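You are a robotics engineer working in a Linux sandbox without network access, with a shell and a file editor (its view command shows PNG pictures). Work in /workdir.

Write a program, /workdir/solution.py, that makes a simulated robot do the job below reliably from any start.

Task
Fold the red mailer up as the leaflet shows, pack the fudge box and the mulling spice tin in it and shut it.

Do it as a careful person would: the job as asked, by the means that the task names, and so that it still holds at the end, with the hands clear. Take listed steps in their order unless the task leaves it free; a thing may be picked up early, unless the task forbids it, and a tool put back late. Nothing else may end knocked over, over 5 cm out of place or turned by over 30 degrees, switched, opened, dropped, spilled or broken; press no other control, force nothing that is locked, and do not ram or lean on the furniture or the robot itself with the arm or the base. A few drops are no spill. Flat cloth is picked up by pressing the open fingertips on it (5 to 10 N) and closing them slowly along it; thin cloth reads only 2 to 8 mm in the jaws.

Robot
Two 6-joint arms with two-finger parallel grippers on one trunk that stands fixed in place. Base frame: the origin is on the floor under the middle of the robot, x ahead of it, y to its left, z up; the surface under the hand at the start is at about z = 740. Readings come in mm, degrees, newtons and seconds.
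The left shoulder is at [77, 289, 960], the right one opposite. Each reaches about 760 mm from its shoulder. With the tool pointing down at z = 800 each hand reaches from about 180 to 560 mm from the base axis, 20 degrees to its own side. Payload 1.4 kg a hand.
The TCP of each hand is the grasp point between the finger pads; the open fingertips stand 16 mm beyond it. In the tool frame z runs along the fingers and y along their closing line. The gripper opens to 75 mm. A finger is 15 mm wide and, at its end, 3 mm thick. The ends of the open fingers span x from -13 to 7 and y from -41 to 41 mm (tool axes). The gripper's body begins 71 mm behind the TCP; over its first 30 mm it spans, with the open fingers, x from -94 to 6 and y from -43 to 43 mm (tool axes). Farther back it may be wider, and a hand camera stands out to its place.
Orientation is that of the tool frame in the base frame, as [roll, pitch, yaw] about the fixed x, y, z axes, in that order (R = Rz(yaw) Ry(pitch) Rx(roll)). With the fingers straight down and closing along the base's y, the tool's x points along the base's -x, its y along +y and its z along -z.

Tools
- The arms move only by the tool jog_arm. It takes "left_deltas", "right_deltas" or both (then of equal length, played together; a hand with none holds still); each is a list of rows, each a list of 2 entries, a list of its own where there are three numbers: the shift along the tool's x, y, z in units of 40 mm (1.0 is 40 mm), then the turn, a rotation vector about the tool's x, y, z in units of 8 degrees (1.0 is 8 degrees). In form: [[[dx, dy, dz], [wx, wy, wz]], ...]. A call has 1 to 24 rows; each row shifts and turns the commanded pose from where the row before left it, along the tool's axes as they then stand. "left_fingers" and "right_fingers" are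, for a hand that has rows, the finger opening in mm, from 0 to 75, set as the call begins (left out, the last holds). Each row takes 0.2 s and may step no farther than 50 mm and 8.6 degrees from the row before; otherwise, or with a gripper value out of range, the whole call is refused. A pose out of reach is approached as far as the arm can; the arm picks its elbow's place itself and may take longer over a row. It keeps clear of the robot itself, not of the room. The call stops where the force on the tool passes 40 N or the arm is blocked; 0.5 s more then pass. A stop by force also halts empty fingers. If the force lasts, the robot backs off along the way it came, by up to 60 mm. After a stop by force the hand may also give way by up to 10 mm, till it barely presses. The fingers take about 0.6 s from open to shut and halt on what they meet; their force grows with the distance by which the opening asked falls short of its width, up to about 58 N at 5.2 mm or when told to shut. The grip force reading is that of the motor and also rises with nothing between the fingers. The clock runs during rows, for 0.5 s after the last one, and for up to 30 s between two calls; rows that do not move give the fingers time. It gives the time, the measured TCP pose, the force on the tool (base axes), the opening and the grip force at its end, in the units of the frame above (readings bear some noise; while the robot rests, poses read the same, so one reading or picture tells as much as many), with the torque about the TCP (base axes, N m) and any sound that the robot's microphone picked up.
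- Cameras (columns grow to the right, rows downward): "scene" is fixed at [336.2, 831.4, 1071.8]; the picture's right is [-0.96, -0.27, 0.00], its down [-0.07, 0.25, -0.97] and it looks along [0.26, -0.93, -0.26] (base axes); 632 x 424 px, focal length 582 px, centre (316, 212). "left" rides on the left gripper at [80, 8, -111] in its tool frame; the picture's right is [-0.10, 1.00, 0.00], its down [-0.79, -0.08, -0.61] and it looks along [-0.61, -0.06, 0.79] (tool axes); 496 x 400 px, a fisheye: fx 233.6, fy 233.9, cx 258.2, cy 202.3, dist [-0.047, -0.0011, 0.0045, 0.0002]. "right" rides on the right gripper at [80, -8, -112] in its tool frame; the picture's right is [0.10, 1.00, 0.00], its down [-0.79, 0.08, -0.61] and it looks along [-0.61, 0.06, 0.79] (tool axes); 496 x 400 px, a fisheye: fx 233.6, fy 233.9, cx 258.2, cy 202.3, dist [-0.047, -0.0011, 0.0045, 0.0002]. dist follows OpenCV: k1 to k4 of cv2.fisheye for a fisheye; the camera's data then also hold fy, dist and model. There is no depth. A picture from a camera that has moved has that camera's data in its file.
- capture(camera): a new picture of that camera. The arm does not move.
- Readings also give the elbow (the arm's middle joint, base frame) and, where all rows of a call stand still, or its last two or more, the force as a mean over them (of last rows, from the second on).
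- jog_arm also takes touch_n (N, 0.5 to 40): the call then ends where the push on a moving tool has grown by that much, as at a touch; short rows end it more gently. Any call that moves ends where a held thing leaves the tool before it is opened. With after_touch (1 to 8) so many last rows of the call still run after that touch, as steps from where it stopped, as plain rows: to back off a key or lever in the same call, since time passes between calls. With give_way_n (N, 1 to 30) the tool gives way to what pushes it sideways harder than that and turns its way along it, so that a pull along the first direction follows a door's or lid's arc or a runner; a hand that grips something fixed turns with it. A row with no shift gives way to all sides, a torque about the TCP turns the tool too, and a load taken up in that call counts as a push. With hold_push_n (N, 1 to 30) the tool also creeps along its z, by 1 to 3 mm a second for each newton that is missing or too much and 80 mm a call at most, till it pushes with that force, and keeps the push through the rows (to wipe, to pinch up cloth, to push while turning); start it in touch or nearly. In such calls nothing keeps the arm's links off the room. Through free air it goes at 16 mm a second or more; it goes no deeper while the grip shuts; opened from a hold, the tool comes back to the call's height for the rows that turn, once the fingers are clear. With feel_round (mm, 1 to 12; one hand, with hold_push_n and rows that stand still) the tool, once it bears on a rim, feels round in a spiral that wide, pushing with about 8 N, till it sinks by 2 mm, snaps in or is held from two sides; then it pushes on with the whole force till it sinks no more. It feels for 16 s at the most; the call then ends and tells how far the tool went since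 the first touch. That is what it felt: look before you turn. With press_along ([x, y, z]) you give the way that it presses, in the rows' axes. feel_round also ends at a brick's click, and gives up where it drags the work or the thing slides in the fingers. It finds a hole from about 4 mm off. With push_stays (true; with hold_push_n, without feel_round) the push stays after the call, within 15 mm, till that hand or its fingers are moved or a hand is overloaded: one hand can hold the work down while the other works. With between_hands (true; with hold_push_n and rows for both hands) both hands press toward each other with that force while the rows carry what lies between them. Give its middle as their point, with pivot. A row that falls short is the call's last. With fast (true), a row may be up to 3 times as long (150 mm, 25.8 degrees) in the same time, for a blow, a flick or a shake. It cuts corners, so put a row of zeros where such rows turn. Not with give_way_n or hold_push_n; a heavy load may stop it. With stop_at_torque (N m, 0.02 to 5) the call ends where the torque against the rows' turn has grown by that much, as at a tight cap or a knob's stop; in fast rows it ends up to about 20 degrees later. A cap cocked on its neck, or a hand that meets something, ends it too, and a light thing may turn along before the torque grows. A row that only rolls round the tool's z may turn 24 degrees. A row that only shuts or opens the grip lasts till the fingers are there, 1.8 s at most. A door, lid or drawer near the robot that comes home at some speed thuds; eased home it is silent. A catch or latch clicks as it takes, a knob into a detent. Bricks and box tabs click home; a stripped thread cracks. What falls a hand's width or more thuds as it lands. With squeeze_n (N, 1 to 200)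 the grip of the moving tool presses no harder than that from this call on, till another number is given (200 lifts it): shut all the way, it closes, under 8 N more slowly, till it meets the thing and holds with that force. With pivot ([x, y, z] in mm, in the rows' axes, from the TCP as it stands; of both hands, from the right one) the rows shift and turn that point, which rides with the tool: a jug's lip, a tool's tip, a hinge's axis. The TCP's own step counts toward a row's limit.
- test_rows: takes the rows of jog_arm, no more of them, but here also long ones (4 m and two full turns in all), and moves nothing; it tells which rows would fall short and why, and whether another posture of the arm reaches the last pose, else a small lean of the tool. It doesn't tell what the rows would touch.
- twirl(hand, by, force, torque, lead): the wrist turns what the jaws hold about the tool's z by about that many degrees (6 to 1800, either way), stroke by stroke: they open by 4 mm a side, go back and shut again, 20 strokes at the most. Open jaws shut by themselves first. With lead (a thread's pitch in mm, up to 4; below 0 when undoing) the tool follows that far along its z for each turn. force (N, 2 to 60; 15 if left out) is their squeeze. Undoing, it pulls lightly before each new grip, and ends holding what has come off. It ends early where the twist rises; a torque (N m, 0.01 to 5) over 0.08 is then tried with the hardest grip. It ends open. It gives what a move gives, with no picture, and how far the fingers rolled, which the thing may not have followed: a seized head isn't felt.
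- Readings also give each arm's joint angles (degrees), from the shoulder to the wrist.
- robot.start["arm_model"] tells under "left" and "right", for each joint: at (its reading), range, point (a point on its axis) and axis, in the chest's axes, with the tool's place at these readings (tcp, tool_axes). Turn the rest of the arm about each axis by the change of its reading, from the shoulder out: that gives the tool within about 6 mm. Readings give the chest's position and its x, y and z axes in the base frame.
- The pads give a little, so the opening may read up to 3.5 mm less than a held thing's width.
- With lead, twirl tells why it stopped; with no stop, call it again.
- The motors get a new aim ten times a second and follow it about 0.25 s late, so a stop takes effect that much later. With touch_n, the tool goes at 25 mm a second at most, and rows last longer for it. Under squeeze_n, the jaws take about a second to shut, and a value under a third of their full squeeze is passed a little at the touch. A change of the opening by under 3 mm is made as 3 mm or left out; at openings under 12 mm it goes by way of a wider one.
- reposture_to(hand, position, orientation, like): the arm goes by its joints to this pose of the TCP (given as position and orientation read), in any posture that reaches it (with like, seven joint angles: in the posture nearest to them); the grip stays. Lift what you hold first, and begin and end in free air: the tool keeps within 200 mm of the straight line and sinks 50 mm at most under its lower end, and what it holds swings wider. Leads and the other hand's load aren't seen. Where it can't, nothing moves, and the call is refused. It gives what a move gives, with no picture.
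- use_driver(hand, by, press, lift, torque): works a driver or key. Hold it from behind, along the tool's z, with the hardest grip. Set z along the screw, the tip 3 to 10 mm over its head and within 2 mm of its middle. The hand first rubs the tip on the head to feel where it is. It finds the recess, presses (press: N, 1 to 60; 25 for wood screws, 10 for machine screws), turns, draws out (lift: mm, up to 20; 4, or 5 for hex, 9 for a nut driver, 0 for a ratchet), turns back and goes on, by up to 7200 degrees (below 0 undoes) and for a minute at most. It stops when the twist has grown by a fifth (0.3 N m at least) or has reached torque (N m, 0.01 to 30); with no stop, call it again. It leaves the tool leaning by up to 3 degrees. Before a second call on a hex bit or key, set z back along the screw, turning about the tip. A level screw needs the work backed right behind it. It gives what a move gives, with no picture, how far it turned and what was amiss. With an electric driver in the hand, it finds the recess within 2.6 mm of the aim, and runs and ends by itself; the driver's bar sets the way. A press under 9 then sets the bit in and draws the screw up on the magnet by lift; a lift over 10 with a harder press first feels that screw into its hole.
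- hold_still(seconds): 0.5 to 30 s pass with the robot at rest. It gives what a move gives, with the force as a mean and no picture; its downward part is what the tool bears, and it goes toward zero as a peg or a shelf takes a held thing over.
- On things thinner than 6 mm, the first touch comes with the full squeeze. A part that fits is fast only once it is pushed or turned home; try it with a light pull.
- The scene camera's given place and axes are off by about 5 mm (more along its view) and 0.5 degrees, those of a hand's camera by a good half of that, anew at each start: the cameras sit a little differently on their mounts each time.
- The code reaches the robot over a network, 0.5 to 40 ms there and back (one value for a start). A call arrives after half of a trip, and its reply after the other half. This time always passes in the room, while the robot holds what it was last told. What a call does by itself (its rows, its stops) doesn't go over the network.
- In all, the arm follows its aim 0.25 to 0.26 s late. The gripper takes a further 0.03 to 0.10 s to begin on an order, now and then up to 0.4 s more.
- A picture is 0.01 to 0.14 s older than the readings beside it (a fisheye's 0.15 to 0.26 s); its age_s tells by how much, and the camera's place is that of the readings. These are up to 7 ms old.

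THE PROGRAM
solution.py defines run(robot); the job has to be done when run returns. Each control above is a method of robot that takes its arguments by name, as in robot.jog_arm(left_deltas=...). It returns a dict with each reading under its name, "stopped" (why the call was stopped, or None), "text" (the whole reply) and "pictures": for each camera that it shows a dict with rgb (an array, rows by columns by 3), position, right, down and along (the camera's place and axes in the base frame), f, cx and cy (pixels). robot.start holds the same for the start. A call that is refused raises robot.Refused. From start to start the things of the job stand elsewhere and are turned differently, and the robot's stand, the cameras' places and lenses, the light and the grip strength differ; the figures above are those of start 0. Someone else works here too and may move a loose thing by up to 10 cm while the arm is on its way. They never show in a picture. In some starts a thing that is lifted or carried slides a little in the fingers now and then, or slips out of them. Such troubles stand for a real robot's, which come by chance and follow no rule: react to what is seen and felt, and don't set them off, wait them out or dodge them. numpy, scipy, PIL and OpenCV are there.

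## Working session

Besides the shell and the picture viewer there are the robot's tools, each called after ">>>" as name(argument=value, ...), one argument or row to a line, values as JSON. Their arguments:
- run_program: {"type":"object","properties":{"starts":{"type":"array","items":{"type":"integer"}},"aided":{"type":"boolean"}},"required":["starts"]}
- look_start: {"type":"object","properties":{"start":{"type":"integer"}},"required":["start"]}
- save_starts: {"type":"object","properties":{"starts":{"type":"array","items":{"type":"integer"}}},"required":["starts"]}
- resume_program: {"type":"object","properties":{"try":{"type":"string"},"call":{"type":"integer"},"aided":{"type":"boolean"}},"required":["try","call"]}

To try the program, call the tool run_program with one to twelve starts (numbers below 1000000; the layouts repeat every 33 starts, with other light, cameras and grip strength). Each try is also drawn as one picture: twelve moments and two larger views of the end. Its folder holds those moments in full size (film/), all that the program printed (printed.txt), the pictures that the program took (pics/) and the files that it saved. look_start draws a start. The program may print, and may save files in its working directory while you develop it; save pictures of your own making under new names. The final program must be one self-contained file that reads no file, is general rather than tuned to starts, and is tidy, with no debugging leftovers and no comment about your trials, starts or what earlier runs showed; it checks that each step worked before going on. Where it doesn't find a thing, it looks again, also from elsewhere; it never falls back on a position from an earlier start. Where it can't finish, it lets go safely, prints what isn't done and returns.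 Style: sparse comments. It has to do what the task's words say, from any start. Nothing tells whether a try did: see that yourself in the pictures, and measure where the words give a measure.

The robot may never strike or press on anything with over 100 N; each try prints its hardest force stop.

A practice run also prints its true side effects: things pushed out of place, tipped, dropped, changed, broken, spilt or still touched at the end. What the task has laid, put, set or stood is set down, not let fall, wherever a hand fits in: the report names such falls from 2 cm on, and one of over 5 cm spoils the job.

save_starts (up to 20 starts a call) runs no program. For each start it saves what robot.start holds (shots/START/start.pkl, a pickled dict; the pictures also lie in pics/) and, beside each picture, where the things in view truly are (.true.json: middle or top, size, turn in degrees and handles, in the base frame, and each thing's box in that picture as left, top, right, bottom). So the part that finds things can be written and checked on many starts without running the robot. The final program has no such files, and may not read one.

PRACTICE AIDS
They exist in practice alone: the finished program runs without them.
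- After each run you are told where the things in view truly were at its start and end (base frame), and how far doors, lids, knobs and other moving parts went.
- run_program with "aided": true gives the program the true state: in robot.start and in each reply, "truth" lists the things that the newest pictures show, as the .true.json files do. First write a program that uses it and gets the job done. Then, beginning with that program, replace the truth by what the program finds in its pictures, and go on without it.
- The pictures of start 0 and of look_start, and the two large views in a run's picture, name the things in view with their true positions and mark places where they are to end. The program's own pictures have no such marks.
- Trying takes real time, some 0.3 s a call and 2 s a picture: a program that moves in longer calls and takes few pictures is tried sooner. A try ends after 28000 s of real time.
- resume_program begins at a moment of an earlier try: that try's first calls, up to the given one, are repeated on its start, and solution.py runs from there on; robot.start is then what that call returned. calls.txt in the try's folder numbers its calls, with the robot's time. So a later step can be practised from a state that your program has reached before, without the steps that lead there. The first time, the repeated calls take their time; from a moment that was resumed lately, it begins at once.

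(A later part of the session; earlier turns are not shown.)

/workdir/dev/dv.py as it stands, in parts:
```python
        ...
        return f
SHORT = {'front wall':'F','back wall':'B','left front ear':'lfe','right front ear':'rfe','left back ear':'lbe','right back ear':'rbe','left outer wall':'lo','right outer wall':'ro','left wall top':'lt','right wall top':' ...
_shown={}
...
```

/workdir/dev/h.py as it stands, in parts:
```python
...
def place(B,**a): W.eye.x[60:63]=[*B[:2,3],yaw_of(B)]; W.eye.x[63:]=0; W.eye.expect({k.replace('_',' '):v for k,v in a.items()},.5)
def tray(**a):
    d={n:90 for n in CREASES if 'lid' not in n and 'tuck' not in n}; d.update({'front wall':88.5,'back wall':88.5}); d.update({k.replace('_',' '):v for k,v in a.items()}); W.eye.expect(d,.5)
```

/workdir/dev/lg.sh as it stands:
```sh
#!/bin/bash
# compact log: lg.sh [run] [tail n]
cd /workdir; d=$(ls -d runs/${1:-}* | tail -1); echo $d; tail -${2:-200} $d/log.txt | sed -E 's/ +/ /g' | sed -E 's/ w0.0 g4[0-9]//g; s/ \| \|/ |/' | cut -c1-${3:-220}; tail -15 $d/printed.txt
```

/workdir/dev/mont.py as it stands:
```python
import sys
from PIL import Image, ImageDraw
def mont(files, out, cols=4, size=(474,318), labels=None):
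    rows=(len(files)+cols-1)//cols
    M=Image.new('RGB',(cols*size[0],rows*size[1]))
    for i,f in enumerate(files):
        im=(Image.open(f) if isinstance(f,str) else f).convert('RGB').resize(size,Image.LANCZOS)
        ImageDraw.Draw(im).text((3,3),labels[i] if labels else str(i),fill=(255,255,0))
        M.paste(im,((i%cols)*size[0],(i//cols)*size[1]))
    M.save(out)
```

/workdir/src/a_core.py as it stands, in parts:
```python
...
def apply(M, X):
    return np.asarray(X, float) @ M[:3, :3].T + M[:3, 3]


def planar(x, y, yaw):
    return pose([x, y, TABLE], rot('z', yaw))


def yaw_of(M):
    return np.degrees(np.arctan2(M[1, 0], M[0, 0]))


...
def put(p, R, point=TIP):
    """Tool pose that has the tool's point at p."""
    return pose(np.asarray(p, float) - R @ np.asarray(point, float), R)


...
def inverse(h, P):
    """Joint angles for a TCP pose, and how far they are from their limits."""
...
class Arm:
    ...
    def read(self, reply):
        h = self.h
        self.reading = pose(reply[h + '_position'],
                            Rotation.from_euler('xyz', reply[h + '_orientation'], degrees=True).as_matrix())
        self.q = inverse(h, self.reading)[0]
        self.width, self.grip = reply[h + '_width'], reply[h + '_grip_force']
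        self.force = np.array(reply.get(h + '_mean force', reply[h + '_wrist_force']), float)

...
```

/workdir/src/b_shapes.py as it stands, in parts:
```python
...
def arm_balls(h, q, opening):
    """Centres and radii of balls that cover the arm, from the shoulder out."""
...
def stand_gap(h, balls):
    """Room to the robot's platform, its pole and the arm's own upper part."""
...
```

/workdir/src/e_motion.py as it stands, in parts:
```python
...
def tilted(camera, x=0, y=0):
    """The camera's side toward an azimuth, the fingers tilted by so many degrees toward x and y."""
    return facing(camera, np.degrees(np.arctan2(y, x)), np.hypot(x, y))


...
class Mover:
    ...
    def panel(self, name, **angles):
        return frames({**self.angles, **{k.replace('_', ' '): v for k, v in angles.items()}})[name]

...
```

```bash
cd /workdir && dev/lg.sh 072 62 200; echo ------; dev/lg.sh 063 50 200
```

```text
runs/072_start2
[366] look l ok 225/8/274 s5 d[0.5 -0.6 4.2 0.0 0.5 0.3] B=88~0(91) L=-2~1(-7) lt=90~1(78) li=90~1(101) lw=93~1(95) | [-1.1 -1.5 0.4]
[374] look l ok 212/5/227 s8 d[2.5 -5.9 -3.2 -0.9 -0.5 -0.2] B=88~0(91) L=-6~1(-11) lt=90~1(78) li=90~1(101) | [-3.1 -0.1 -0.5]
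[376] took l:[-42 59 186] e[0 0 -2] w2.4 g30 | lw=95 L=-11 T=55 | [-3.1 -0.1 -0.5]
[379] look r ok 304/4/321 s7 d[2.2 3.1 -1.7 0.1 -0.3 -0.6] B=89~0(91) L=-0~1(-5) T=53~1(56) lt=90~1(78) li=90~1(101) | [0.0 -1.8 0.0]
[381] w15 r:[120 52 122] e[0 0 -3] f[0 -1 0] w11.9 | L=-5 rw=12 | [0.0 -2.9 -0.3]
[382] w35 r:[117 37 123] e[2 1 -3] f[-1 -2 0] w28.6 | rw=29 | [-0.2 -5.6 -1.2]
[383] w55 r:[106 25 124] e[0 -1 -2] f[-2 -1 0] w38.6 | rw=57 | [-0.3 -6.3 -1.4]
[384] w75 r:[92 17 125] e[-3 -3 -1] f[-3 -1 0] w44.6 | rw=82 | [-0.2 -6.3 -1.4]
[385] w95 r:[76 16 126] e[-4 -3 0] f[-4 0 0] w44.6 | rw=109 | [-0.2 -6.2 -1.4]
[386] w115 r:[59 18 126] e[-6 -4 0] f[-4 1 0] w44.6 | rw=129 | [-0.1 -5.8 -1.2]
[387] w135 r:[48 25 128] e[-6 -5 2] f[-4 0 0] w34.8 | rw=145 | [-0.7 -5.6 -0.9]
[388] w150 r:[46 33 128] e[-2 -4 2] f[-3 0 0] w25.7 | rw=153 | [-0.6 -5.1 -0.8]
[389] w165 r:[44 43 127] e[-1 -4 2] f[-2 0 0] w14.9 | rw=166 | [-0.6 -5.4 -0.7]
[390] pinch r:[43 52 127] e[-2 -2 2] f[-2 0 0] w7.8 g42 | rw=172 | [-0.7 -4.7 -0.5]
[397] look r ok 255/6/292 s4 d[0.7 -0.6 3.7 0.2 0.5 0.0] B=89~0(91) L=-1~1(-5) lt=90~1(78) li=90~1(101) rw=93~1(95) | [-1.6 -0.9 0.1]
CHECKPOINT fold_wings 072_start2 400 t=702 cpu=14 {'jog': (140, 639), 'cap': (16, 12), 'rep': (2, 4)} [403 1 -90] B=91 F=89 lbe=90? lfe=90? li=101? lw=95 lo=90? lt=78 L=-11 rbe=90 rfe=90 ri=90 rw=95 r
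[403] look l ok 231/16/261 s9 d[3.1 1.0 0.6 -0.2 -0.2 0.3] L=-7~1(-11) lt=90~1(78) li=90~1(101) | [-0.1 0.5 -0.1]
[405] took l:[-41 -57 36] e[-1 -1 -2] w2.4 g30 | [-0.5 -0.9 0.7]
[407] held l:[-42 -57 36] e[-2 0 -1] f[0 0 -6] w2.4 g29 | [-2.6 -2.1 -0.9]
CHECKPOINT turn_for_shutting 072_start2 410 t=724 cpu=15 {'jog': (149, 676), 'cap': (17, 13), 'rep': (2, 4)} [410 -60 -15] B=91 F=90 lbe=90 lfe=90 li=101 lw=95 lo=90 lt=78 L=-11 rbe=90? rfe=90 ri=90? 
[413] look l ok 142/0/149 s1 d[0.4 -1.0 -0.6 -0.6 0.3 -0.2] L=-7~1(-11) lt=90~1(78) li=90~1(101) | [-1.1 -0.7 0.2]
[415] look r ok 190/6/208 s1 d[-0.1 0.4 0.3 0.1 0.1 -0.1] L=-7~1(-11) lt=90~1(78) li=90~1(101) | [-0.6 -0.5 0.4]
[417] c-6/55 l:[-1 59 32] e[-1 1 -3] r:[-2 79 208] e[-1 1 2] w58.9 | [-0.6 -0.6 0.3]
[418] c10/66 l:[-1 59 32] e[-1 1 -3] f[0 0 1] r:[-2 36 189] e[-2 -2 -2] f[0 0 -1] w58.9 | L=7 T=71 | [-0.6 -0.8 0.2]
[419] c22/76 l:[0 58 34] e[0 0 -1] f[0 0 1] r:[-1 16 167] e[-1 1 -2] f[0 0 -2] w58.9 | L=18 T=84 | [-0.6 -0.9 0.2]
[420] c32/84 l:[0 59 35] e[0 1 0] f[0 0 1] r:[-1 3 148] e[-1 2 0] f[0 1 -2] w58.9 | L=28 T=92 | [-0.6 -0.8 0.2]
[421] c40/94 l:[1 59 35] e[1 1 0] f[0 -1 1] r:[2 -2 124] e[2 8 -2] f[1 2 -3] w51.6 | L=25 T=116 | [-0.1 -2.1 -0.1]
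[422] c45/104 l:[1 57 37] e[1 -1 2] f[0 -2 1] r:[3 -3 120] e[3 12 3] f[1 2 -2] w44.8 | T=127 | [-0.1 -3.3 -0.2]
[423] c45/104 l:[-4 57 35] e[-4 -1 0] f[0 -2 1] r:[3 -4 118] e[3 11 1] f[0 1 -2] w45.1 | L=27 | [0.0 -3.3 -0.2]
[424] c45/104 l:[6 56 38] e[6 -2 3] f[0 -2 1] r:[2 -6 119] e[2 8 1] f[0 0 -2] w44.8 | [0.6 -6.3 -0.2]
[425] c50/112 l:[-4 53 37] e[-4 -5 2] f[0 -2 1] r:[2 -11 112] e[2 6 3] f[0 0 -2] w40.2 | L=35 T=132 | [0.7 -8.1 -0.2]
[426] c50/112 l:[2 56 36] e[2 -2 1] f[0 -1 1] r:[2 -13 111] e[2 4 1] f[0 -1 -2] w40.2 | [0.1 -9.7 -0.1]
[427] c50/112 l:[-6 56 37] e[-6 -2 2] f[-1 0 1] r:[2 -15 111] e[2 2 1] f[0 -2 -2] w40.2 | L=38 | [0.1 -10.9 -0.1]
 ! 428 ['stopped in row 3 (right hand): the held thing left the tool; the commanded '] [0 0 -1] [1 1 2]
[431] c55/115 l:[2 57 34] e[2 -1 -1] f[0 -1 0] r:[1 -19 105] e[1 0 2] f[0 -1 -2] w37.8 g3 | L=44 T=134 | [-0.3 -12.8 0.0]
[432] c59/115 l:[-2 58 36] e[-2 0 1] f[0 0 1] r:[1 -22 100] e[1 0 3] f[0 -1 -2] w38.6 g3 | L=47 | [-0.4 -13.0 -0.1]
[433] c59/115 l:[3 56 38] e[3 -2 3] f[0 -1 0] r:[0 -22 98] e[0 0 1] f[0 -1 -3] w38.3 g3 | [-0.4 -13.0 -0.1]
[434] c63/114 l:[-4 58 35] e[-4 0 0] f[0 0 0] r:[1 -25 93] e[1 0 2] f[0 0 -3] w38.6 | L=54 | [-0.5 -12.9 -0.1]
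[435] c67/112 l:[7 57 38] e[7 -1 3] f[0 -1 0] r:[1 -27 88] e[1 -1 2] f[0 0 -3] w40.2 g3 | L=57 | [-0.7 -13.0 0.1]
[437] p76 r:[1 -44 80] e[1 1 -4] f[0 0 -3] w61.8 | L=72 T=79 | [-0.8 -12.3 0.0]
[438] p84 r:[0 -47 69] e[0 1 -4] f[0 0 -4] w61.8 | L=83 T=68 | [-0.8 -12.3 0.0]
[439] p90 r:[1 -47 68] e[1 2 2] f[0 0 -6] w61.8 | T=62 | [-0.8 -12.3 0.0]
[440] p90 r:[0 -46 67] e[0 3 1] f[0 0 -12] w62.1 | L=86 T=58 | [-0.8 -12.2 0.0]
[444] look r ok 205/29/252 s22 d[10.7 -5.5 -0.6 0.0 0.1 0.1] L=52~1(50) T=65~1(70) lt=90~1(78) li=90~1(101) lw=90~3(95) rw=90~3(95) | [-1.9 -0.9 0.0]
[446] look l ok 190/0/197 s6 d[-0.8 1.3 0.5 -0.1 -0.1 0.0] L=52~1(50) T=66~1(70) lt=90~1(78) li=90~1(101) lw=90~3(95) rw=90~3(95) | [-1.2 -1.2 0.0]
travel right lack 0 ends 0 -15
~~^^^^^^^^^^^^^^^^^^^^^^
 File "solution.py", line 1100, in reach
 self.travel(h, self.B @ P, opening)
 ~~~~~~~~~~~^^^^^^^^^^^^^^^^^^^^^^^^
 File "solution.py", line 1095, in travel
 if not self.hands.move(**{h: joint_way(h, [start, *best, goal], 38)}, step=45, spin=8.3, squeeze_n=200,
 ~~~~~~~~~~~~~~~^^^^^^^^^^^^^^^^^^^^^^^^^^^^^^^^^^^^^^^^^^^^^^^^^^^^^^^^^^^^^^^^^^^^^^^^^^^^^^^^^
 fingers={} if opening is None else {h: opening}):
 ^^^^^^^^^^^^^^^^^^^^^^^^^^^^^^^^^^^^^^^^^^^^^^^^
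 File "solution.py", line 338, in move
 aims[h], heading[h] = self.aims_for(h, poses[h], pushes, point)
 ~~~~~~~~~~~~~^^^^^^^^^^^^^^^^^^^^^^^^^^^^
 File "solution.py", line 364, in aims_for
 raise Trouble('a pose is out of the %s arm\'s reach' % h)
<run_path>.Trouble: a pose is out of the right arm's reach

------
runs/063_start2
[469] stop l:[ 1.4 58.5 36.4] e[1.4 0.5 1.4] f[0. 0. 0.] r:[ 24.8 -53.7 109.3] e[ 1.9 -0.2 1.9] f[0. 0. 0.] w40.5 g0 | B=89.7 F=90.3 lbe=89.5? lfe=89.5? li=89.6 lw=94.9 lo=89.6 lt=89.8 L=-5.5 rbe=89.5
[472] c-5/53 l:[ 0.1 58.8 34.6] e[ 0.1 0.8 -0.4] f[0. 0. 0.] r:[ -0.4 75.3 206.5] e[ 0.5 2.6 -0.4] f[0. 0. 0.] w60.5 g0 | B=89.7 F=90.3 lbe=89.5? lfe=89.5? li=89.6 lw=94.9 lo=89.6 lt=89.8 L=-4.0 rbe=8
[473] c10/66 l:[ 0.3 58.8 34.3] e[ 0.3 0.8 -0.7] f[0. 0. 0.] r:[ -1.1 32.8 188.6] e[-0.7 -2.8 -1.7] f[-0.1 -0.9 -0.9] w60.2 g0 | B=91.2 F=90.3 lbe=89.5? lfe=89.5? li=89.6 lw=94.9 lo=89.6 lt=89.8 L=13.
[474] c22/76 l:[ 0.5 58.8 34.9] e[ 0.5 0.8 -0.1] f[0. 0. 0.] r:[ 0.2 17.8 170.6] e[0.2 4.8 2.1] f[-0. 0.1 -1.8] w60.5 g0 | B=91.2 F=90.3 lbe=89.5? lfe=89.5? li=89.6 lw=94.9 lo=89.6 lt=89.8 L=21.1 rbe=
[475] c32/84 l:[ 0.1 58.1 35.1] e[0.1 0.1 0.1] f[0. 0. 0.] r:[ -1.5 -4. 144. ] e[-1.5 -0.8 -2.7] f[ 0. 0.5 -2.6] w56.4 g0 | B=91.2 F=90.3 lbe=89.5? lfe=89.5? li=89.6 lw=94.9 lo=89.6 lt=89.8 L=35.2 rbe
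[476] c40/94 l:[-0.1 58.2 34.8] e[-0.1 0.2 -0.2] f[ 0. -1.5 0. ] r:[ -0.8 -10.5 128.8] e[-0.8 1.9 3.3] f[ 0.3 2.1 -1.9] w51.6 g1 | B=91.2 F=90.3 lbe=89.5? lfe=89.5? li=89.6 lw=94.9 lo=89.6 lt=89.8 L=4
[477] c45/104 l:[ 1.5 58.4 34.6] e[ 1.5 0.4 -0.4] f[-0. -2.6 0. ] r:[ -0.7 -19.6 113.4] e[-0.7 -3.3 -2.9] f[ 0.4 3. -3.2] w44.8 g1 | B=91.2 F=90.3 lbe=89.5? lfe=89.5? li=89.6 lw=94.9 lo=89.6 lt=89.8 L
[478] c45/104 l:[-0.8 58.4 34.5] e[-0.8 0.4 -0.5] f[-0.3 -2.6 0.1] r:[ -0.7 -18.1 115.9] e[-0.7 -1.8 -0.4] f[ 0.4 3.3 -2.4] w44.8 g1 | B=91.2 F=90.3 lbe=89.5? lfe=89.5? li=89.6 lw=94.9 lo=89.6 lt=89.8
[481] c50/112 l:[ 0.5 58.8 35.2] e[0.5 0.8 0.2] f[-0.3 -3.2 0.1] r:[ -0.9 -21.2 108. ] e[-0.9 -2.8 -0.8] f[ 0.4 4.1 -2.5] w41.3 g2 | B=91.1 F=90.3 lbe=89.5? lfe=89.5? li=89.6 lw=94.9 lo=89.6 lt=89.8 L
[482] c50/112 l:[-1.8 58.9 31.7] e[-1.8 0.9 -3.3] f[-0.3 -3.2 0.1] r:[ -0.7 -20. 107.3] e[-0.7 -1.6 -1.5] f[ 0.5 4.5 -2.5] w41.3 g2 | B=91.1 F=90.3 lbe=89.5? lfe=89.5? li=89.6 lw=94.9 lo=89.6 lt=89.8 
[483] c55/115 l:[-0.5 58.6 34.7] e[-0.5 0.6 -0.3] f[-0.1 -3.6 0.7] r:[ -0.2 -19.9 102.8] e[-0.2 1.3 0.9] f[ 0.5 4.9 -2. ] w41.0 g1 | B=91.1 F=90.3 lbe=89.5? lfe=89.5? li=89.6 lw=94.9 lo=89.6 lt=89.8 L
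[486] c59/115 l:[ 1.4 58.2 35.5] e[1.4 0.2 0.5] f[-0.1 -3.7 0.7] r:[ 1.6 -17.7 98.9] e[1.6 5.9 2.6] f[ 0.6 4.9 -1.8] w41.0 g0 | B=91.0 F=90.3 lbe=89.5? lfe=89.5? li=89.6 lw=94.9 lo=89.6 lt=89.8 L=52.9
[487] c59/115 l:[-0.6 57.9 35.8] e[-0.6 -0.1 0.8] f[-0.1 -3.7 0.7] r:[ 2.1 -16.7 99.5] e[2.1 7. 3.2] f[ 0.6 3.8 -1.6] w38.3 g1 | B=91.1 F=90.3 lbe=89.5? lfe=89.5? li=89.6 lw=94.9 lo=89.6 lt=89.8 L=52.
[488] c59/115 l:[-0.3 57.2 34.3] e[-0.3 -0.8 -0.7] f[-0.1 -3.7 0.7] r:[ 2.4 -17. 100. ] e[2.4 6.6 3.6] f[ 0.5 2.6 -1.4] w38.3 g1 | B=91.2 F=90.3 lbe=89.5? lfe=89.5? li=89.6 lw=94.9 lo=89.6 lt=89.8 L=5
[489] c63/114 l:[-0.3 55.7 37.7] e[-0.3 -2.3 2.7] f[-0.1 -3.9 0.7] r:[ 3.2 -19.7 95.6] e[3.2 6.2 4.9] f[ 0.4 1.6 -1.2] w38.9 g2 | B=91.2 F=90.3 lbe=89.5? lfe=89.5? li=89.6 lw=94.9 lo=89.6 lt=89.8 L=54
[490] c63/114 l:[ 0.4 56. 34.3] e[ 0.4 -2. -0.7] f[-0. -3.4 0.3] r:[ 3.1 -20.4 94.9] e[3.1 5.5 4.2] f[ 0.3 0.9 -1.7] w39.2 g3 | B=91.2 F=90.3 lbe=89.5? lfe=89.5? li=89.6 lw=94.9 lo=89.6 lt=89.8 L=54.6
[491] c63/114 l:[-3.7 55.7 36.3] e[-3.7 -2.3 1.3] f[-0.3 -2.6 0.8] r:[ 3.1 -21.3 94. ] e[3.1 4.6 3.3] f[ 0.1 0.2 -2.1] w39.2 g4 | B=91.2 F=90.3 lbe=89.5? lfe=89.5? li=89.6 lw=94.9 lo=89.6 lt=89.8 L=55
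[494] c67/112 l:[ 4.1 55.2 36.8] e[ 4.1 -2.8 1.8] f[ 0.3 -2.3 0.6] r:[ 2.2 -25.5 87.2] e[2.2 2.7 2.4] f[-0.2 -0.4 -2. ] w40.2 g3 | B=91.2 F=90.3 lbe=89.5? lfe=89.5? li=89.6 lw=94.9 lo=89.6 lt=89.8 L=6
[495] c67/112 l:[-3.9 55.7 38. ] e[-3.9 -2.3 3. ] f[-0.7 -1.2 0.8] r:[ 0.9 -25.6 86.6] e[0.9 2.6 1.7] f[-0.4 -0.6 -2.3] w40.2 g4 | B=91.2 F=90.3 lbe=89.5? lfe=89.5? li=89.6 lw=94.9 lo=89.6 lt=89.8 L=6
[496] c67/112 l:[ 0.4 55.7 36.5] e[ 0.4 -2.3 1.5] f[ 0.1 -1.1 0.2] r:[ -1.6 -30.5 82.2] e[-1.6 -2.4 -2.6] f[-0.4 -1.1 -2.4] w40.2 g3 | B=91.2 F=90.3 lbe=89.5? lfe=89.5? li=89.6 lw=94.9 lo=89.6 lt=89.8
CHECKPOINT in 063_start2 496
[497] eased l:[-0.6 56.6 36.8] e[-0.6 -1.4 1.8] f[0. 0. 0.] r:[ -1.8 -38.2 90.2] e[-1.8 5.4 -0.3] f[ 0. 0. -2.] w60.5 g1 | B=91.1 F=89.9 lbe=89.5? lfe=89.5? li=89.6 lw=94.9 lo=89.6 lt=89.8 L=64.9 rbe=
[498] p76 r:[ -0.2 -42.7 79.9] e[-0.2 5.3 -2.9] f[ 0. 0. -3.] w64.5 g1 | B=91.2 F=89.9 lbe=89.5? lfe=89.5? li=89.6 lw=94.9 lo=89.6 lt=89.8 L=74.2 rbe=89.5? rfe=89.5? ri=100.6? rw=94.9 ro=89.7 rt=78.6?
[499] p84 r:[ -1.1 -46.9 68.4] e[-1.1 3.2 -4.1] f[ 0. 0. -4.] w64.5 g1 | B=91.2 F=89.4 lbe=89.5? lfe=89.5? li=89.6 lw=94.9 lo=89.6 lt=89.8 L=85.6 rbe=89.5? rfe=89.5? ri=100.6? rw=94.9 ro=89.7 rt=78.6?
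[500] p90 r:[ -1. -47.2 62. ] e[-1. 3.6 -2.6] f[ 0. 0. -6.] w64.5 g0 | B=91.2 F=89.2 lbe=89.5? lfe=89.5? li=89.6 lw=94.9 lo=89.6 lt=89.8 L=91.3 rbe=89.5? rfe=89.5? ri=100.6? rw=94.9 ro=89.7 rt=78.6? T
[501] p90 r:[ -1.1 -47. 62.8] e[-1.1 3.7 -1.8] f[ 0. 0. -12.] w64.5 g1 | B=91.2 F=89.2 lbe=89.5? lfe=89.5? li=89.6 lw=94.9 lo=89.6 lt=89.8 L=91.3 rbe=89.5? rfe=89.5? ri=100.6? rw=94.9 ro=89.7 rt=78.6?
[503] done l:[ 1.5 100. 58.6] e[ 1.5 2. -1.4] f[0. 0. 0.] r:[ -0.1 -48.4 118.7] e[-0.1 2. 4.1] f[0. 0. 0.] w64.5 g0 | B=91.2 F=89.2 lbe=89.5? lfe=89.5? li=89.6 lw=94.9 lo=89.6 lt=89.8 L=91.2 rbe=89.5?
```

```bash
cd /workdir && dev/lg.sh 073 70 200; ls runs | tail -15; cat dev/h.py dev/v.py
```

```text
runs/073_start2
[243] w36.0 tab58.3,7.1 l:[-79 14 10] e[-2 -4 -1] f[0 0 -4] w37.3 | B=89 F=91 lbe=90? lfe=90 li=56 lo=89 lt=98 L=-14 rbe=89 rfe=90 | [0.1 1.8 -0.7]
[244] w22.0 tab71.2,3.5 l:[-85 15 12] e[-1 -3 1] f[0 0 -3] w23.5 g12 | li=81 lt=85 | [0.2 1.7 -0.8]
[245] w9.3 tab85.4,3.1 l:[-92 15 13] e[-1 -3 2] f[0 0 -3] w10.3 g7 | li=109 lt=69 | [0.6 1.8 -1.0] tilt1
[246] w9.3 tab85.4,3.1 l:[-89 16 13] e[1 -2 2] f[0 0 -14] w10.3 g7 | [0.6 1.8 -1.0] tilt1
[247] w13.0 tab85.5,3.1 l:[-88 16 13] e[1 -2 2] f[0 0 -16] w13.2 | [0.4 2.2 -1.1]
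[248] w8.8 tab85.5,3.1 l:[-91 15 13] e[-1 -3 2] f[0 0 -3] w10.0 g9 | [0.4 2.2 -1.1]
[249] w8.8 tab85.6,3.1 l:[-88 16 13] e[2 -2 2] f[0 0 -18] w10.0 g8 | [0.4 2.2 -1.1]
[250] w13.0 tab85.6,3.1 l:[-88 16 13] e[1 -2 2] f[0 0 -20] w13.2 | [0.4 2.2 -1.1]
[251] w8.2 tab87.0,3.0 l:[-92 16 13] e[-2 -2 2] f[0 0 -3] w8.9 g25 | [0.4 2.2 -1.1]
[252] w8.2 tab87.0,2.8 l:[-91 14 11] e[-1 -4 0] f[0 0 -22] w8.9 g25 | lt=72 | [0.4 2.3 -1.0]
 ! 253 ['heard: click, click']
[253] w13.0 tab85.9,0.7 l:[-88 15 11] e[0 -3 0] f[0 0 -22] w12.7 | li=89 lt=90 | [0.4 2.3 -1.0]
[254] open l:[-85 17 13] e[5 -1 2] f[0 0 -12] w23.5 | [0.4 2.3 -1.0]
click True
[257] look l ok 256/7/284 s5 d[-3.3 3.4 3.2 0.3 0.6 0.0] | [1.8 0.1 -0.3]
CHECKPOINT fold_left_side 073_start2 257 t=439 cpu=1 {'jog': (14, 87), 'cap': (1, 1)} [423 -2 -89] B=89 F=91 lbe=90? lfe=90? li=89 lo=90 lt=91 L=-14 rbe=89 rfe=90
[263] look l ok 285/4/309 s5 d[-2.7 0.5 0.2 0.0 0.0 0.0] | [-0.4 -0.3 0.0]
[269] took l:[-92 -2 28] e[-2 -2 -2] w8.9 g29 | [0.1 -0.3 -0.1]
[272] look r ok 248/7/295 s3 d[-1.3 1.7 1.3 0.4 0.1 -0.2] | [0.0 -0.3 0.3]
[273] tipped l:[-95 -3 30] e[-1 -2 0] f[0 0 -4] w8.9 g29 r:[260 -10 27] e[2 2 0] | [-3.6 -0.7 0.4] tilt7
[277] look r ok 183/21/263 s5 d[-1.3 1.1 0.8 0.3 0.2 -0.1] | [-0.5 -1.2 0.7] tilt1
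[278] s15 r:[201 -13 32] e[0 1 0] f[0 0 1] | ri=6 ro=13 rt=7 | [-0.8 -1.2 0.7] tilt1
[279] s30 r:[184 -13 64] e[0 1 -1] f[-1 0 1] | ro=28 rt=8 | [-1.0 -1.1 0.7] tilt1
[280] s48 r:[147 -13 95] e[-2 1 0] f[-1 0 0] | ro=55 | [-1.0 -1.0 0.5] tilt1
[281] s65 r:[102 -13 103] e[-1 -1 -1] f[-1 0 -1] | ro=83 rt=6 | [-1.1 -0.9 0.6] tilt1
[282] s78 r:[76 -10 87] e[5 -4 -5] f[-1 0 -2] w24.8 | ri=12 ro=90 rt=36 | [-0.8 -0.6 0.7]
[283] s88 r:[55 -4 70] e[2 -6 -6] f[0 0 -2] w52.1 | ri=10 rt=81 | [-0.9 -0.6 0.7]
[284] z38 r:[97 9 38] e[2 -1 0] f[0 0 -2] w48.9 | rt=99 | [-0.9 -0.6 0.7]
[285] z28 r:[96 14 29] e[1 0 1] f[0 0 -2] w45.6 | ri=30 | [-1.0 -0.4 0.9]
[286] z19 r:[96 17 21] e[1 0 2] f[0 0 -2] w40.2 | ri=46 | [-1.2 -0.4 0.8]
CHECKPOINT right_curled 073_start2 286 t=481 cpu=2 {'jog': (40, 168), 'cap': (4, 3)} [424 0 -89] B=89 F=91 lbe=90? lfe=90 li=89? lo=90 lt=92 L=-14 rbe=90 rfe=90 ri=46 ro=90 rt=99
[287] w36.0 tab58.5,6.1 r:[77 15 10] e[0 -3 -1] f[0 0 -4] w36.5 | ri=55 | [-1.5 -0.4 0.8]
 ! 288 ['stopped in row 4 (right hand): the held thing left the tool; the commanded '] [0 1 1] [-1 -2 1]
[291] w22.0 tab74.0,3.4 r:[84 15 11] e[0 -3 0] f[0 0 -3] w20.8 g13 | ri=90 rt=79 | [-2.4 -0.1 0.9]
 ! 292 ['heard: click, click', 'stopped in row 4 (right hand): the held thing left the tool; the commanded '] [1 -1 -0] [-0 0 1]
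[295] w9.3 tab87.0,1.7 r:[90 16 11] e[0 -2 0] f[0 0 -3] w9.5 g4 | ri=98 rt=82 | [-3.2 0.0 0.9]
[296] open r:[88 16 12] e[-2 -2 1] f[0 0 -12] w24.3 | ri=96 | [-3.3 0.0 0.9]
[299] look r ok 266/3/291 s3 d[2.2 2.1 1.0 0.1 -0.3 0.0] rt=90~2(83) ri=90~2(96) | [-3.3 -1.6 0.6]
CHECKPOINT fold_right_side 073_start2 302 t=504 cpu=3 {'jog': (51, 220), 'cap': (5, 4), 'rep': (4, 10)} [425 0 -89] B=89 F=91 lbe=90? lfe=90 li=89 lo=90 lt=90 L=-14 rbe=90 rfe=90 ri=96 ro=90 rt=83
061_start2
062_start2
063_start2
064_start2
065_start2
066_start2
067_start2
068_start11
068_start13
068_start2
069_start2
070_start2
071_start2
072_start2
073_start2
import sys; sys.argv=sys.argv[:1]; exec(open('/workdir/dev/dry.py').read().split("if __name__")[0])
R=setup(2); W=R.W=Packer(R); W.eye.P*=1e-6
def place(B,**a): W.eye.x[60:63]=[*B[:2,3],yaw_of(B)]; W.eye.x[63:]=0; W.eye.expect({k.replace('_',' '):v for k,v in a.items()},.5)
def tray(**a):
    d={n:90 for n in CREASES if 'lid' not in n and 'tuck' not in n}; d.update({'front wall':88.5,'back wall':88.5}); d.update({k.replace('_',' '):v for k,v in a.items()}); W.eye.expect(d,.5)
import sys,glob,os
sys.path.insert(0,'/workdir/dev')
from mont import mont
from PIL import Image
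# usage: v.py run tag1 tag2 ... [crop=l,t,r,b] [cols=n] [w=px]
a=sys.argv[1:]; o=dict(x.split('=') for x in a if '=' in x); a=[x for x in a if '=' not in x]
runs=sorted(glob.glob('/workdir/runs/*'))
d=runs[-1] if a[0]=='-' else [r for r in runs if os.path.basename(r).startswith(a[0])][-1]
fs=[]
for t in a[1:]: fs+=sorted(glob.glob(f'{d}/{t}_*.png') or glob.glob(f'{d}/{t}.png') or glob.glob(f'{d}/{t}'),key=os.path.getmtime)
ims=[]
for f in fs:
    im=Image.open(f).convert('RGB')
    if 'crop' in o and im.size[0]>600: im=im.crop(tuple(map(int,o['crop'].split(','))))
    if 'hcrop' in o and im.size[0]==496: im=im.crop(tuple(map(int,o['hcrop'].split(','))))
    ims.append(im.point(lambda v:int(255*(v/255)**.75)))
w=int(o.get('w',520)); cols=min(int(o.get('cols',3)),len(ims))
mont(ims,'/workdir/dev/a.png',cols,(w,int(w*ims[0].size[1]/ims[0].size[0])),[os.path.basename(f)[:-4] for f in fs])
```

```bash
cd /workdir && cat dev/dry.py && cat > dev/t40.py <<'EOF'
exec(open('/workdir/dev/h.py').read())
for B in (planar(402,0,-90),planar(390,-40,-90),planar(402,0,-70),planar(390,-30,-60)):
  place(B); tray(lid=-10,tuck_flap=54,left_lid_wing=95,right_lid_wing=95)
  print('B',B[:2,3],yaw_of(B))
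  for cam in (0,180):
   for tx in (0,-12):
    o=[]
    for L,T,tilt in ((-10,54,25),(10,68,12),(25,80,-2),(35,88,-11),(40,105,2),(50,114,17),(68,112,34),(90,90,3)):
        p=apply(W.panel('tuck flap',lid=L,tuck_flap=T),(0,265,0)) if L<80 else np.array([0,-78,63])
        R=tilted(cam,tx,tilt); w=56 if L<38 or L>80 else 42
        P=B@put(p,R,(0,-w/2*np.sign(R[1,1]),16)); q,m=inverse('right',P)
        o.append('%d/%d'%(m,stand_gap('right',arm_balls('right',q,w))))
    print(cam,tx,o,np.round(q))
EOF
python dev/t40.py
```

```text
"""Kinematic dry run: python dev/dry.py start [start...]"""
import glob,pickle,json,sys,time,traceback
import os; os.chdir('/workdir')
for f in sorted(glob.glob('src/*.py')): exec(compile(open(f).read(),f,'exec'))
np.set_printoptions(precision=0, suppress=True, linewidth=220)
V='-v' in sys.argv
say=lambda *a:print('   ',*a)
show=snap=report_item=checkpoint=lambda *a,**k:None
CAL_MEAN[12:]=0; tab_text=lambda *a:''
class Fake:
    class Refused(Exception): pass
    def __init__(s,st):
        s.start=st; s.r={k:v for k,v in st.items() if k!='pictures'}; s.t=0; s.n=0; s.pics=0; s.closed={h:0 for h in HANDS}; s.worst={}; s.tag=''; s.leaf=None
        s.P={h:pose(st[h+'_position'],Rotation.from_euler('xyz',st[h+'_orientation'],degrees=True).as_matrix()) for h in HANDS}
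    def note(s,k,v):
        if v<s.worst.get(k,(1e9,))[0]: s.worst[k]=(round(v),s.where)
    def jog_arm(s,**o):
        s.n+=1; s.r['text']=''; s.r['stopped']=None; f=sys._getframe()
        while f and f.f_code.co_name in ('jog_arm','send','move','go','travel','reach','approach','settle','grip','insist','inspect','measure','rest'): f=f.f_back
        s.where=f'{f.f_code.co_name}:{f.f_lineno}'
        for h in HANDS:
            if h+'_fingers' in o:
                w=o[h+'_fingers']; s.r[h+'_width']=max(w,s.closed[h]) if o.get('squeeze_n',200)<200 else w
                if w==13: s.r['text']='click'
        for i in range(max(len(o.get(h+'_deltas',[])) for h in HANDS)):
            s.t+=.2; b={}
            for h in HANDS:
                if h+'_deltas' in o: d=o[h+'_deltas'][i]; s.P[h]=s.P[h]@nudge(np.r_[np.array(d[0])*40,np.array(d[1])*8])
                q,m=inverse(h,s.P[h]); b[h]=arm_balls(h,q,s.r[h+'_width'])
                if h+'_deltas' in o:
                    s.note('joint',m); s.note('stand',stand_gap(h,b[h]))
                    if s.leaf is not None: s.note('leaf',ball_gap(b[h],s.leaf))
            s.note('arms',ball_gap(b['left'],b['right']))
        if s.leaf is not None and hasattr(s,'W'): s.note('card-leaf',ball_gap(np.c_[(X:=apply(s.W.B,card_dots(s.W.angles))[::3]),0*X[:,0]],s.leaf))
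        s.t+=.5
        for h in HANDS: s.r[h+'_position']=s.P[h][:3,3].tolist(); s.r[h+'_orientation']=Rotation.from_matrix(s.P[h][:3,:3]).as_euler('xyz',degrees=True).tolist()
        return dict(s.r)
    def capture(s,camera): s.pics+=1; return s.start
    def hold_still(s,seconds): return dict(s.r)
def fake_look(self,h,search=None,**k):
    R=self.hands.robot; R.pics+=1
    if self.P[62,62]>90**2: self.x[60:63]=R.box
    if search: 
        p=self.promise(h,self.hands.arm[h].goal,list(search))
        if V or p>3: say('look',h,list(search),'promise %.1f'%p)
    self.P=np.diag(np.minimum(np.diag(self.P),1)); self.view=self.hands; return True
Tracker.look=fake_look
View=lambda hands,h:hands
near_edge=lambda v:v.robot.edge
def find_item(v,name,floor=TABLE,**k):
    W=v.robot.W; it=W.lying.get(name) or v.robot.items[name]
    return dict(it,pose=W.B@pose([0,3,floor-TABLE])) if floor>TABLE else dict(it)
_aims=Hands.aims_for
def aims_for(self,h,poses,pushes,point): self.arm[h].drag*=0; return _aims(self,h,poses,0*pushes,point)
Hands.aims_for=aims_for
_take=Folder.take; _pick=Clearer.pick
def take(self,h,P,way,opening,width): self.hands.robot.closed[h]=width; return _take(self,h,P,way,opening,width)
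def pick(self,h,name): self.hands.robot.closed[h]=ITEMS[name]['size'][1]; return _pick(self,h,name)
Folder.take=take; Clearer.pick=pick
def setup(s):
    st=pickle.load(open(f'shots/{s}/start.pkl','rb')); R=Fake(st)
    T={t['name']:t for f in glob.glob(f'shots/{s}/pics/*.true.json') for t in json.load(open(f))['things']}; m=T['red mailer']; R.box=[*m['centre'][:2],m['yaw']]
    R.items={n:dict(pose=planar(*T[n]['centre'][:2],T[n]['yaw']),size=ITEMS[n]['size'],error=1,whole=True) for n in ITEMS}; R.edge=230; R.T=T
    return R
if __name__=='__main__':
  for s in [int(a) for a in sys.argv[1:] if a.isdigit()]:
    R=setup(s); W=R.W=globals().get('Packer',Folder)(R); t0=time.time(); print('start',s,np.array(R.box))
    steps=[W.survey,*[lambda n=n:W.set_aside(n) for n in ITEMS],W.lay_out_blank]
    if '-1' not in sys.argv: steps+=[getattr(W,n) for n in 'lift_front_wall fold_back_wall fold_front_wall fold_right_ears fold_left_ears fold_left_side fold_right_side pack_both fold_tuck fold_wings turn_for_shutting shut'.split() if hasattr(W,n)]
    try:
        for f in steps:
            f()
            if V or '-1' not in sys.argv: print(f.__name__,f't={R.t:.0f} n={R.n} pics={R.pics} cpu={time.time()-t0:.0f}',{k:v for k,v in R.worst.items() if v[0]<12}); R.worst={}
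    except Exception: print(traceback.format_exc()[-700:])
    if '-1' in sys.argv: print(f't={R.t:.0f} n={R.n} pics={R.pics} cpu={time.time()-t0:.0f}',{k:v for k,v in R.worst.items() if v[0]<12})
B [402.   0.] -90.0
0 0 ['8/114', '6/98', '-6/77', '-14/66', '16/118', '38/143', '59/110', '33/124'] [ 51.  45.  79.  54.  92. -39.]
0 -12 ['24/140', '23/130', '15/118', '8/110', '31/136', '53/154', '59/109', '48/124'] [ 47.  36.  94.  40.  84. -42.]
180 0 ['-5/137', '-8/126', '-7/115', '-6/108', '-10/132', '-13/152', '-16/110', '-14/124'] [ 42.  32. 102.  45.  92. 132.]
180 -12 ['-3/150', '-5/141', '-4/131', '-2/124', '-6/145', '-10/150', '-13/110', '-10/125'] [ 38.  27. 112.  30.  82. 128.]
B [390. -40.] -90.0
0 0 ['24/132', '17/121', '8/110', '2/103', '23/128', '44/142', '60/98', '39/112'] [ 48.  37.  93.  48.  92. -42.]
0 -12 ['39/145', '30/135', '21/125', '15/119', '35/140', '57/143', '48/97', '52/112'] [ 44.  29. 105.  35.  84. -45.]
180 0 ['-2/142', '-4/131', '-4/121', '-2/115', '-6/136', '-10/142', '-13/98', '-10/112'] [ 39.  25. 112.  41.  92. 129.]
180 -12 ['0/152', '-1/143', '0/133', '1/127', '-2/147', '-6/139', '-9/98', '-6/113'] [ 33.  22. 121.  28.  82. 124.]
B [402.   0.] -70.0
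0 0 ['16/132', '14/119', '0/99', '-16/78', '20/124', '47/135', '56/92', '38/112'] [ 50.  39.  89.  49.  91. -60.]
0 -12 ['25/141', '23/129', '9/112', '0/99', '28/133', '54/145', '48/98', '46/121'] [ 45.  34.  97.  41.  80. -64.]
180 0 ['13/140', '12/127', '8/111', '0/100', '11/131', '9/155', '9/109', '9/133'] [ 38.  32. 101.  44.  91. 108.]
180 -12 ['15/147', '15/135', '16/120', '7/110', '15/138', '13/160', '11/122', '14/137'] [ 33.  31. 106.  37.  79. 103.]
B [390. -30.] -59.99999999999999
0 0 ['33/141', '23/128', '9/112', '1/102', '26/131', '45/119', '42/76', '44/95'] [ 47.  31. 103.  44.  91. -73.]
0 -12 ['37/144', '26/131', '12/116', '4/105', '29/134', '41/132', '38/86', '40/108'] [ 42.  28. 106.  40.  79. -78.]
180 0 ['24/143', '24/130', '12/115', '4/106', '24/134', '24/153', '23/94', '24/129'] [ 34.  28. 108.  42.  90.  94.]
180 -12 ['26/146', '28/133', '15/118', '6/109', '29/136', '28/159', '26/112', '29/135'] [ 28.  30. 109.  39.  78.  88.]
```

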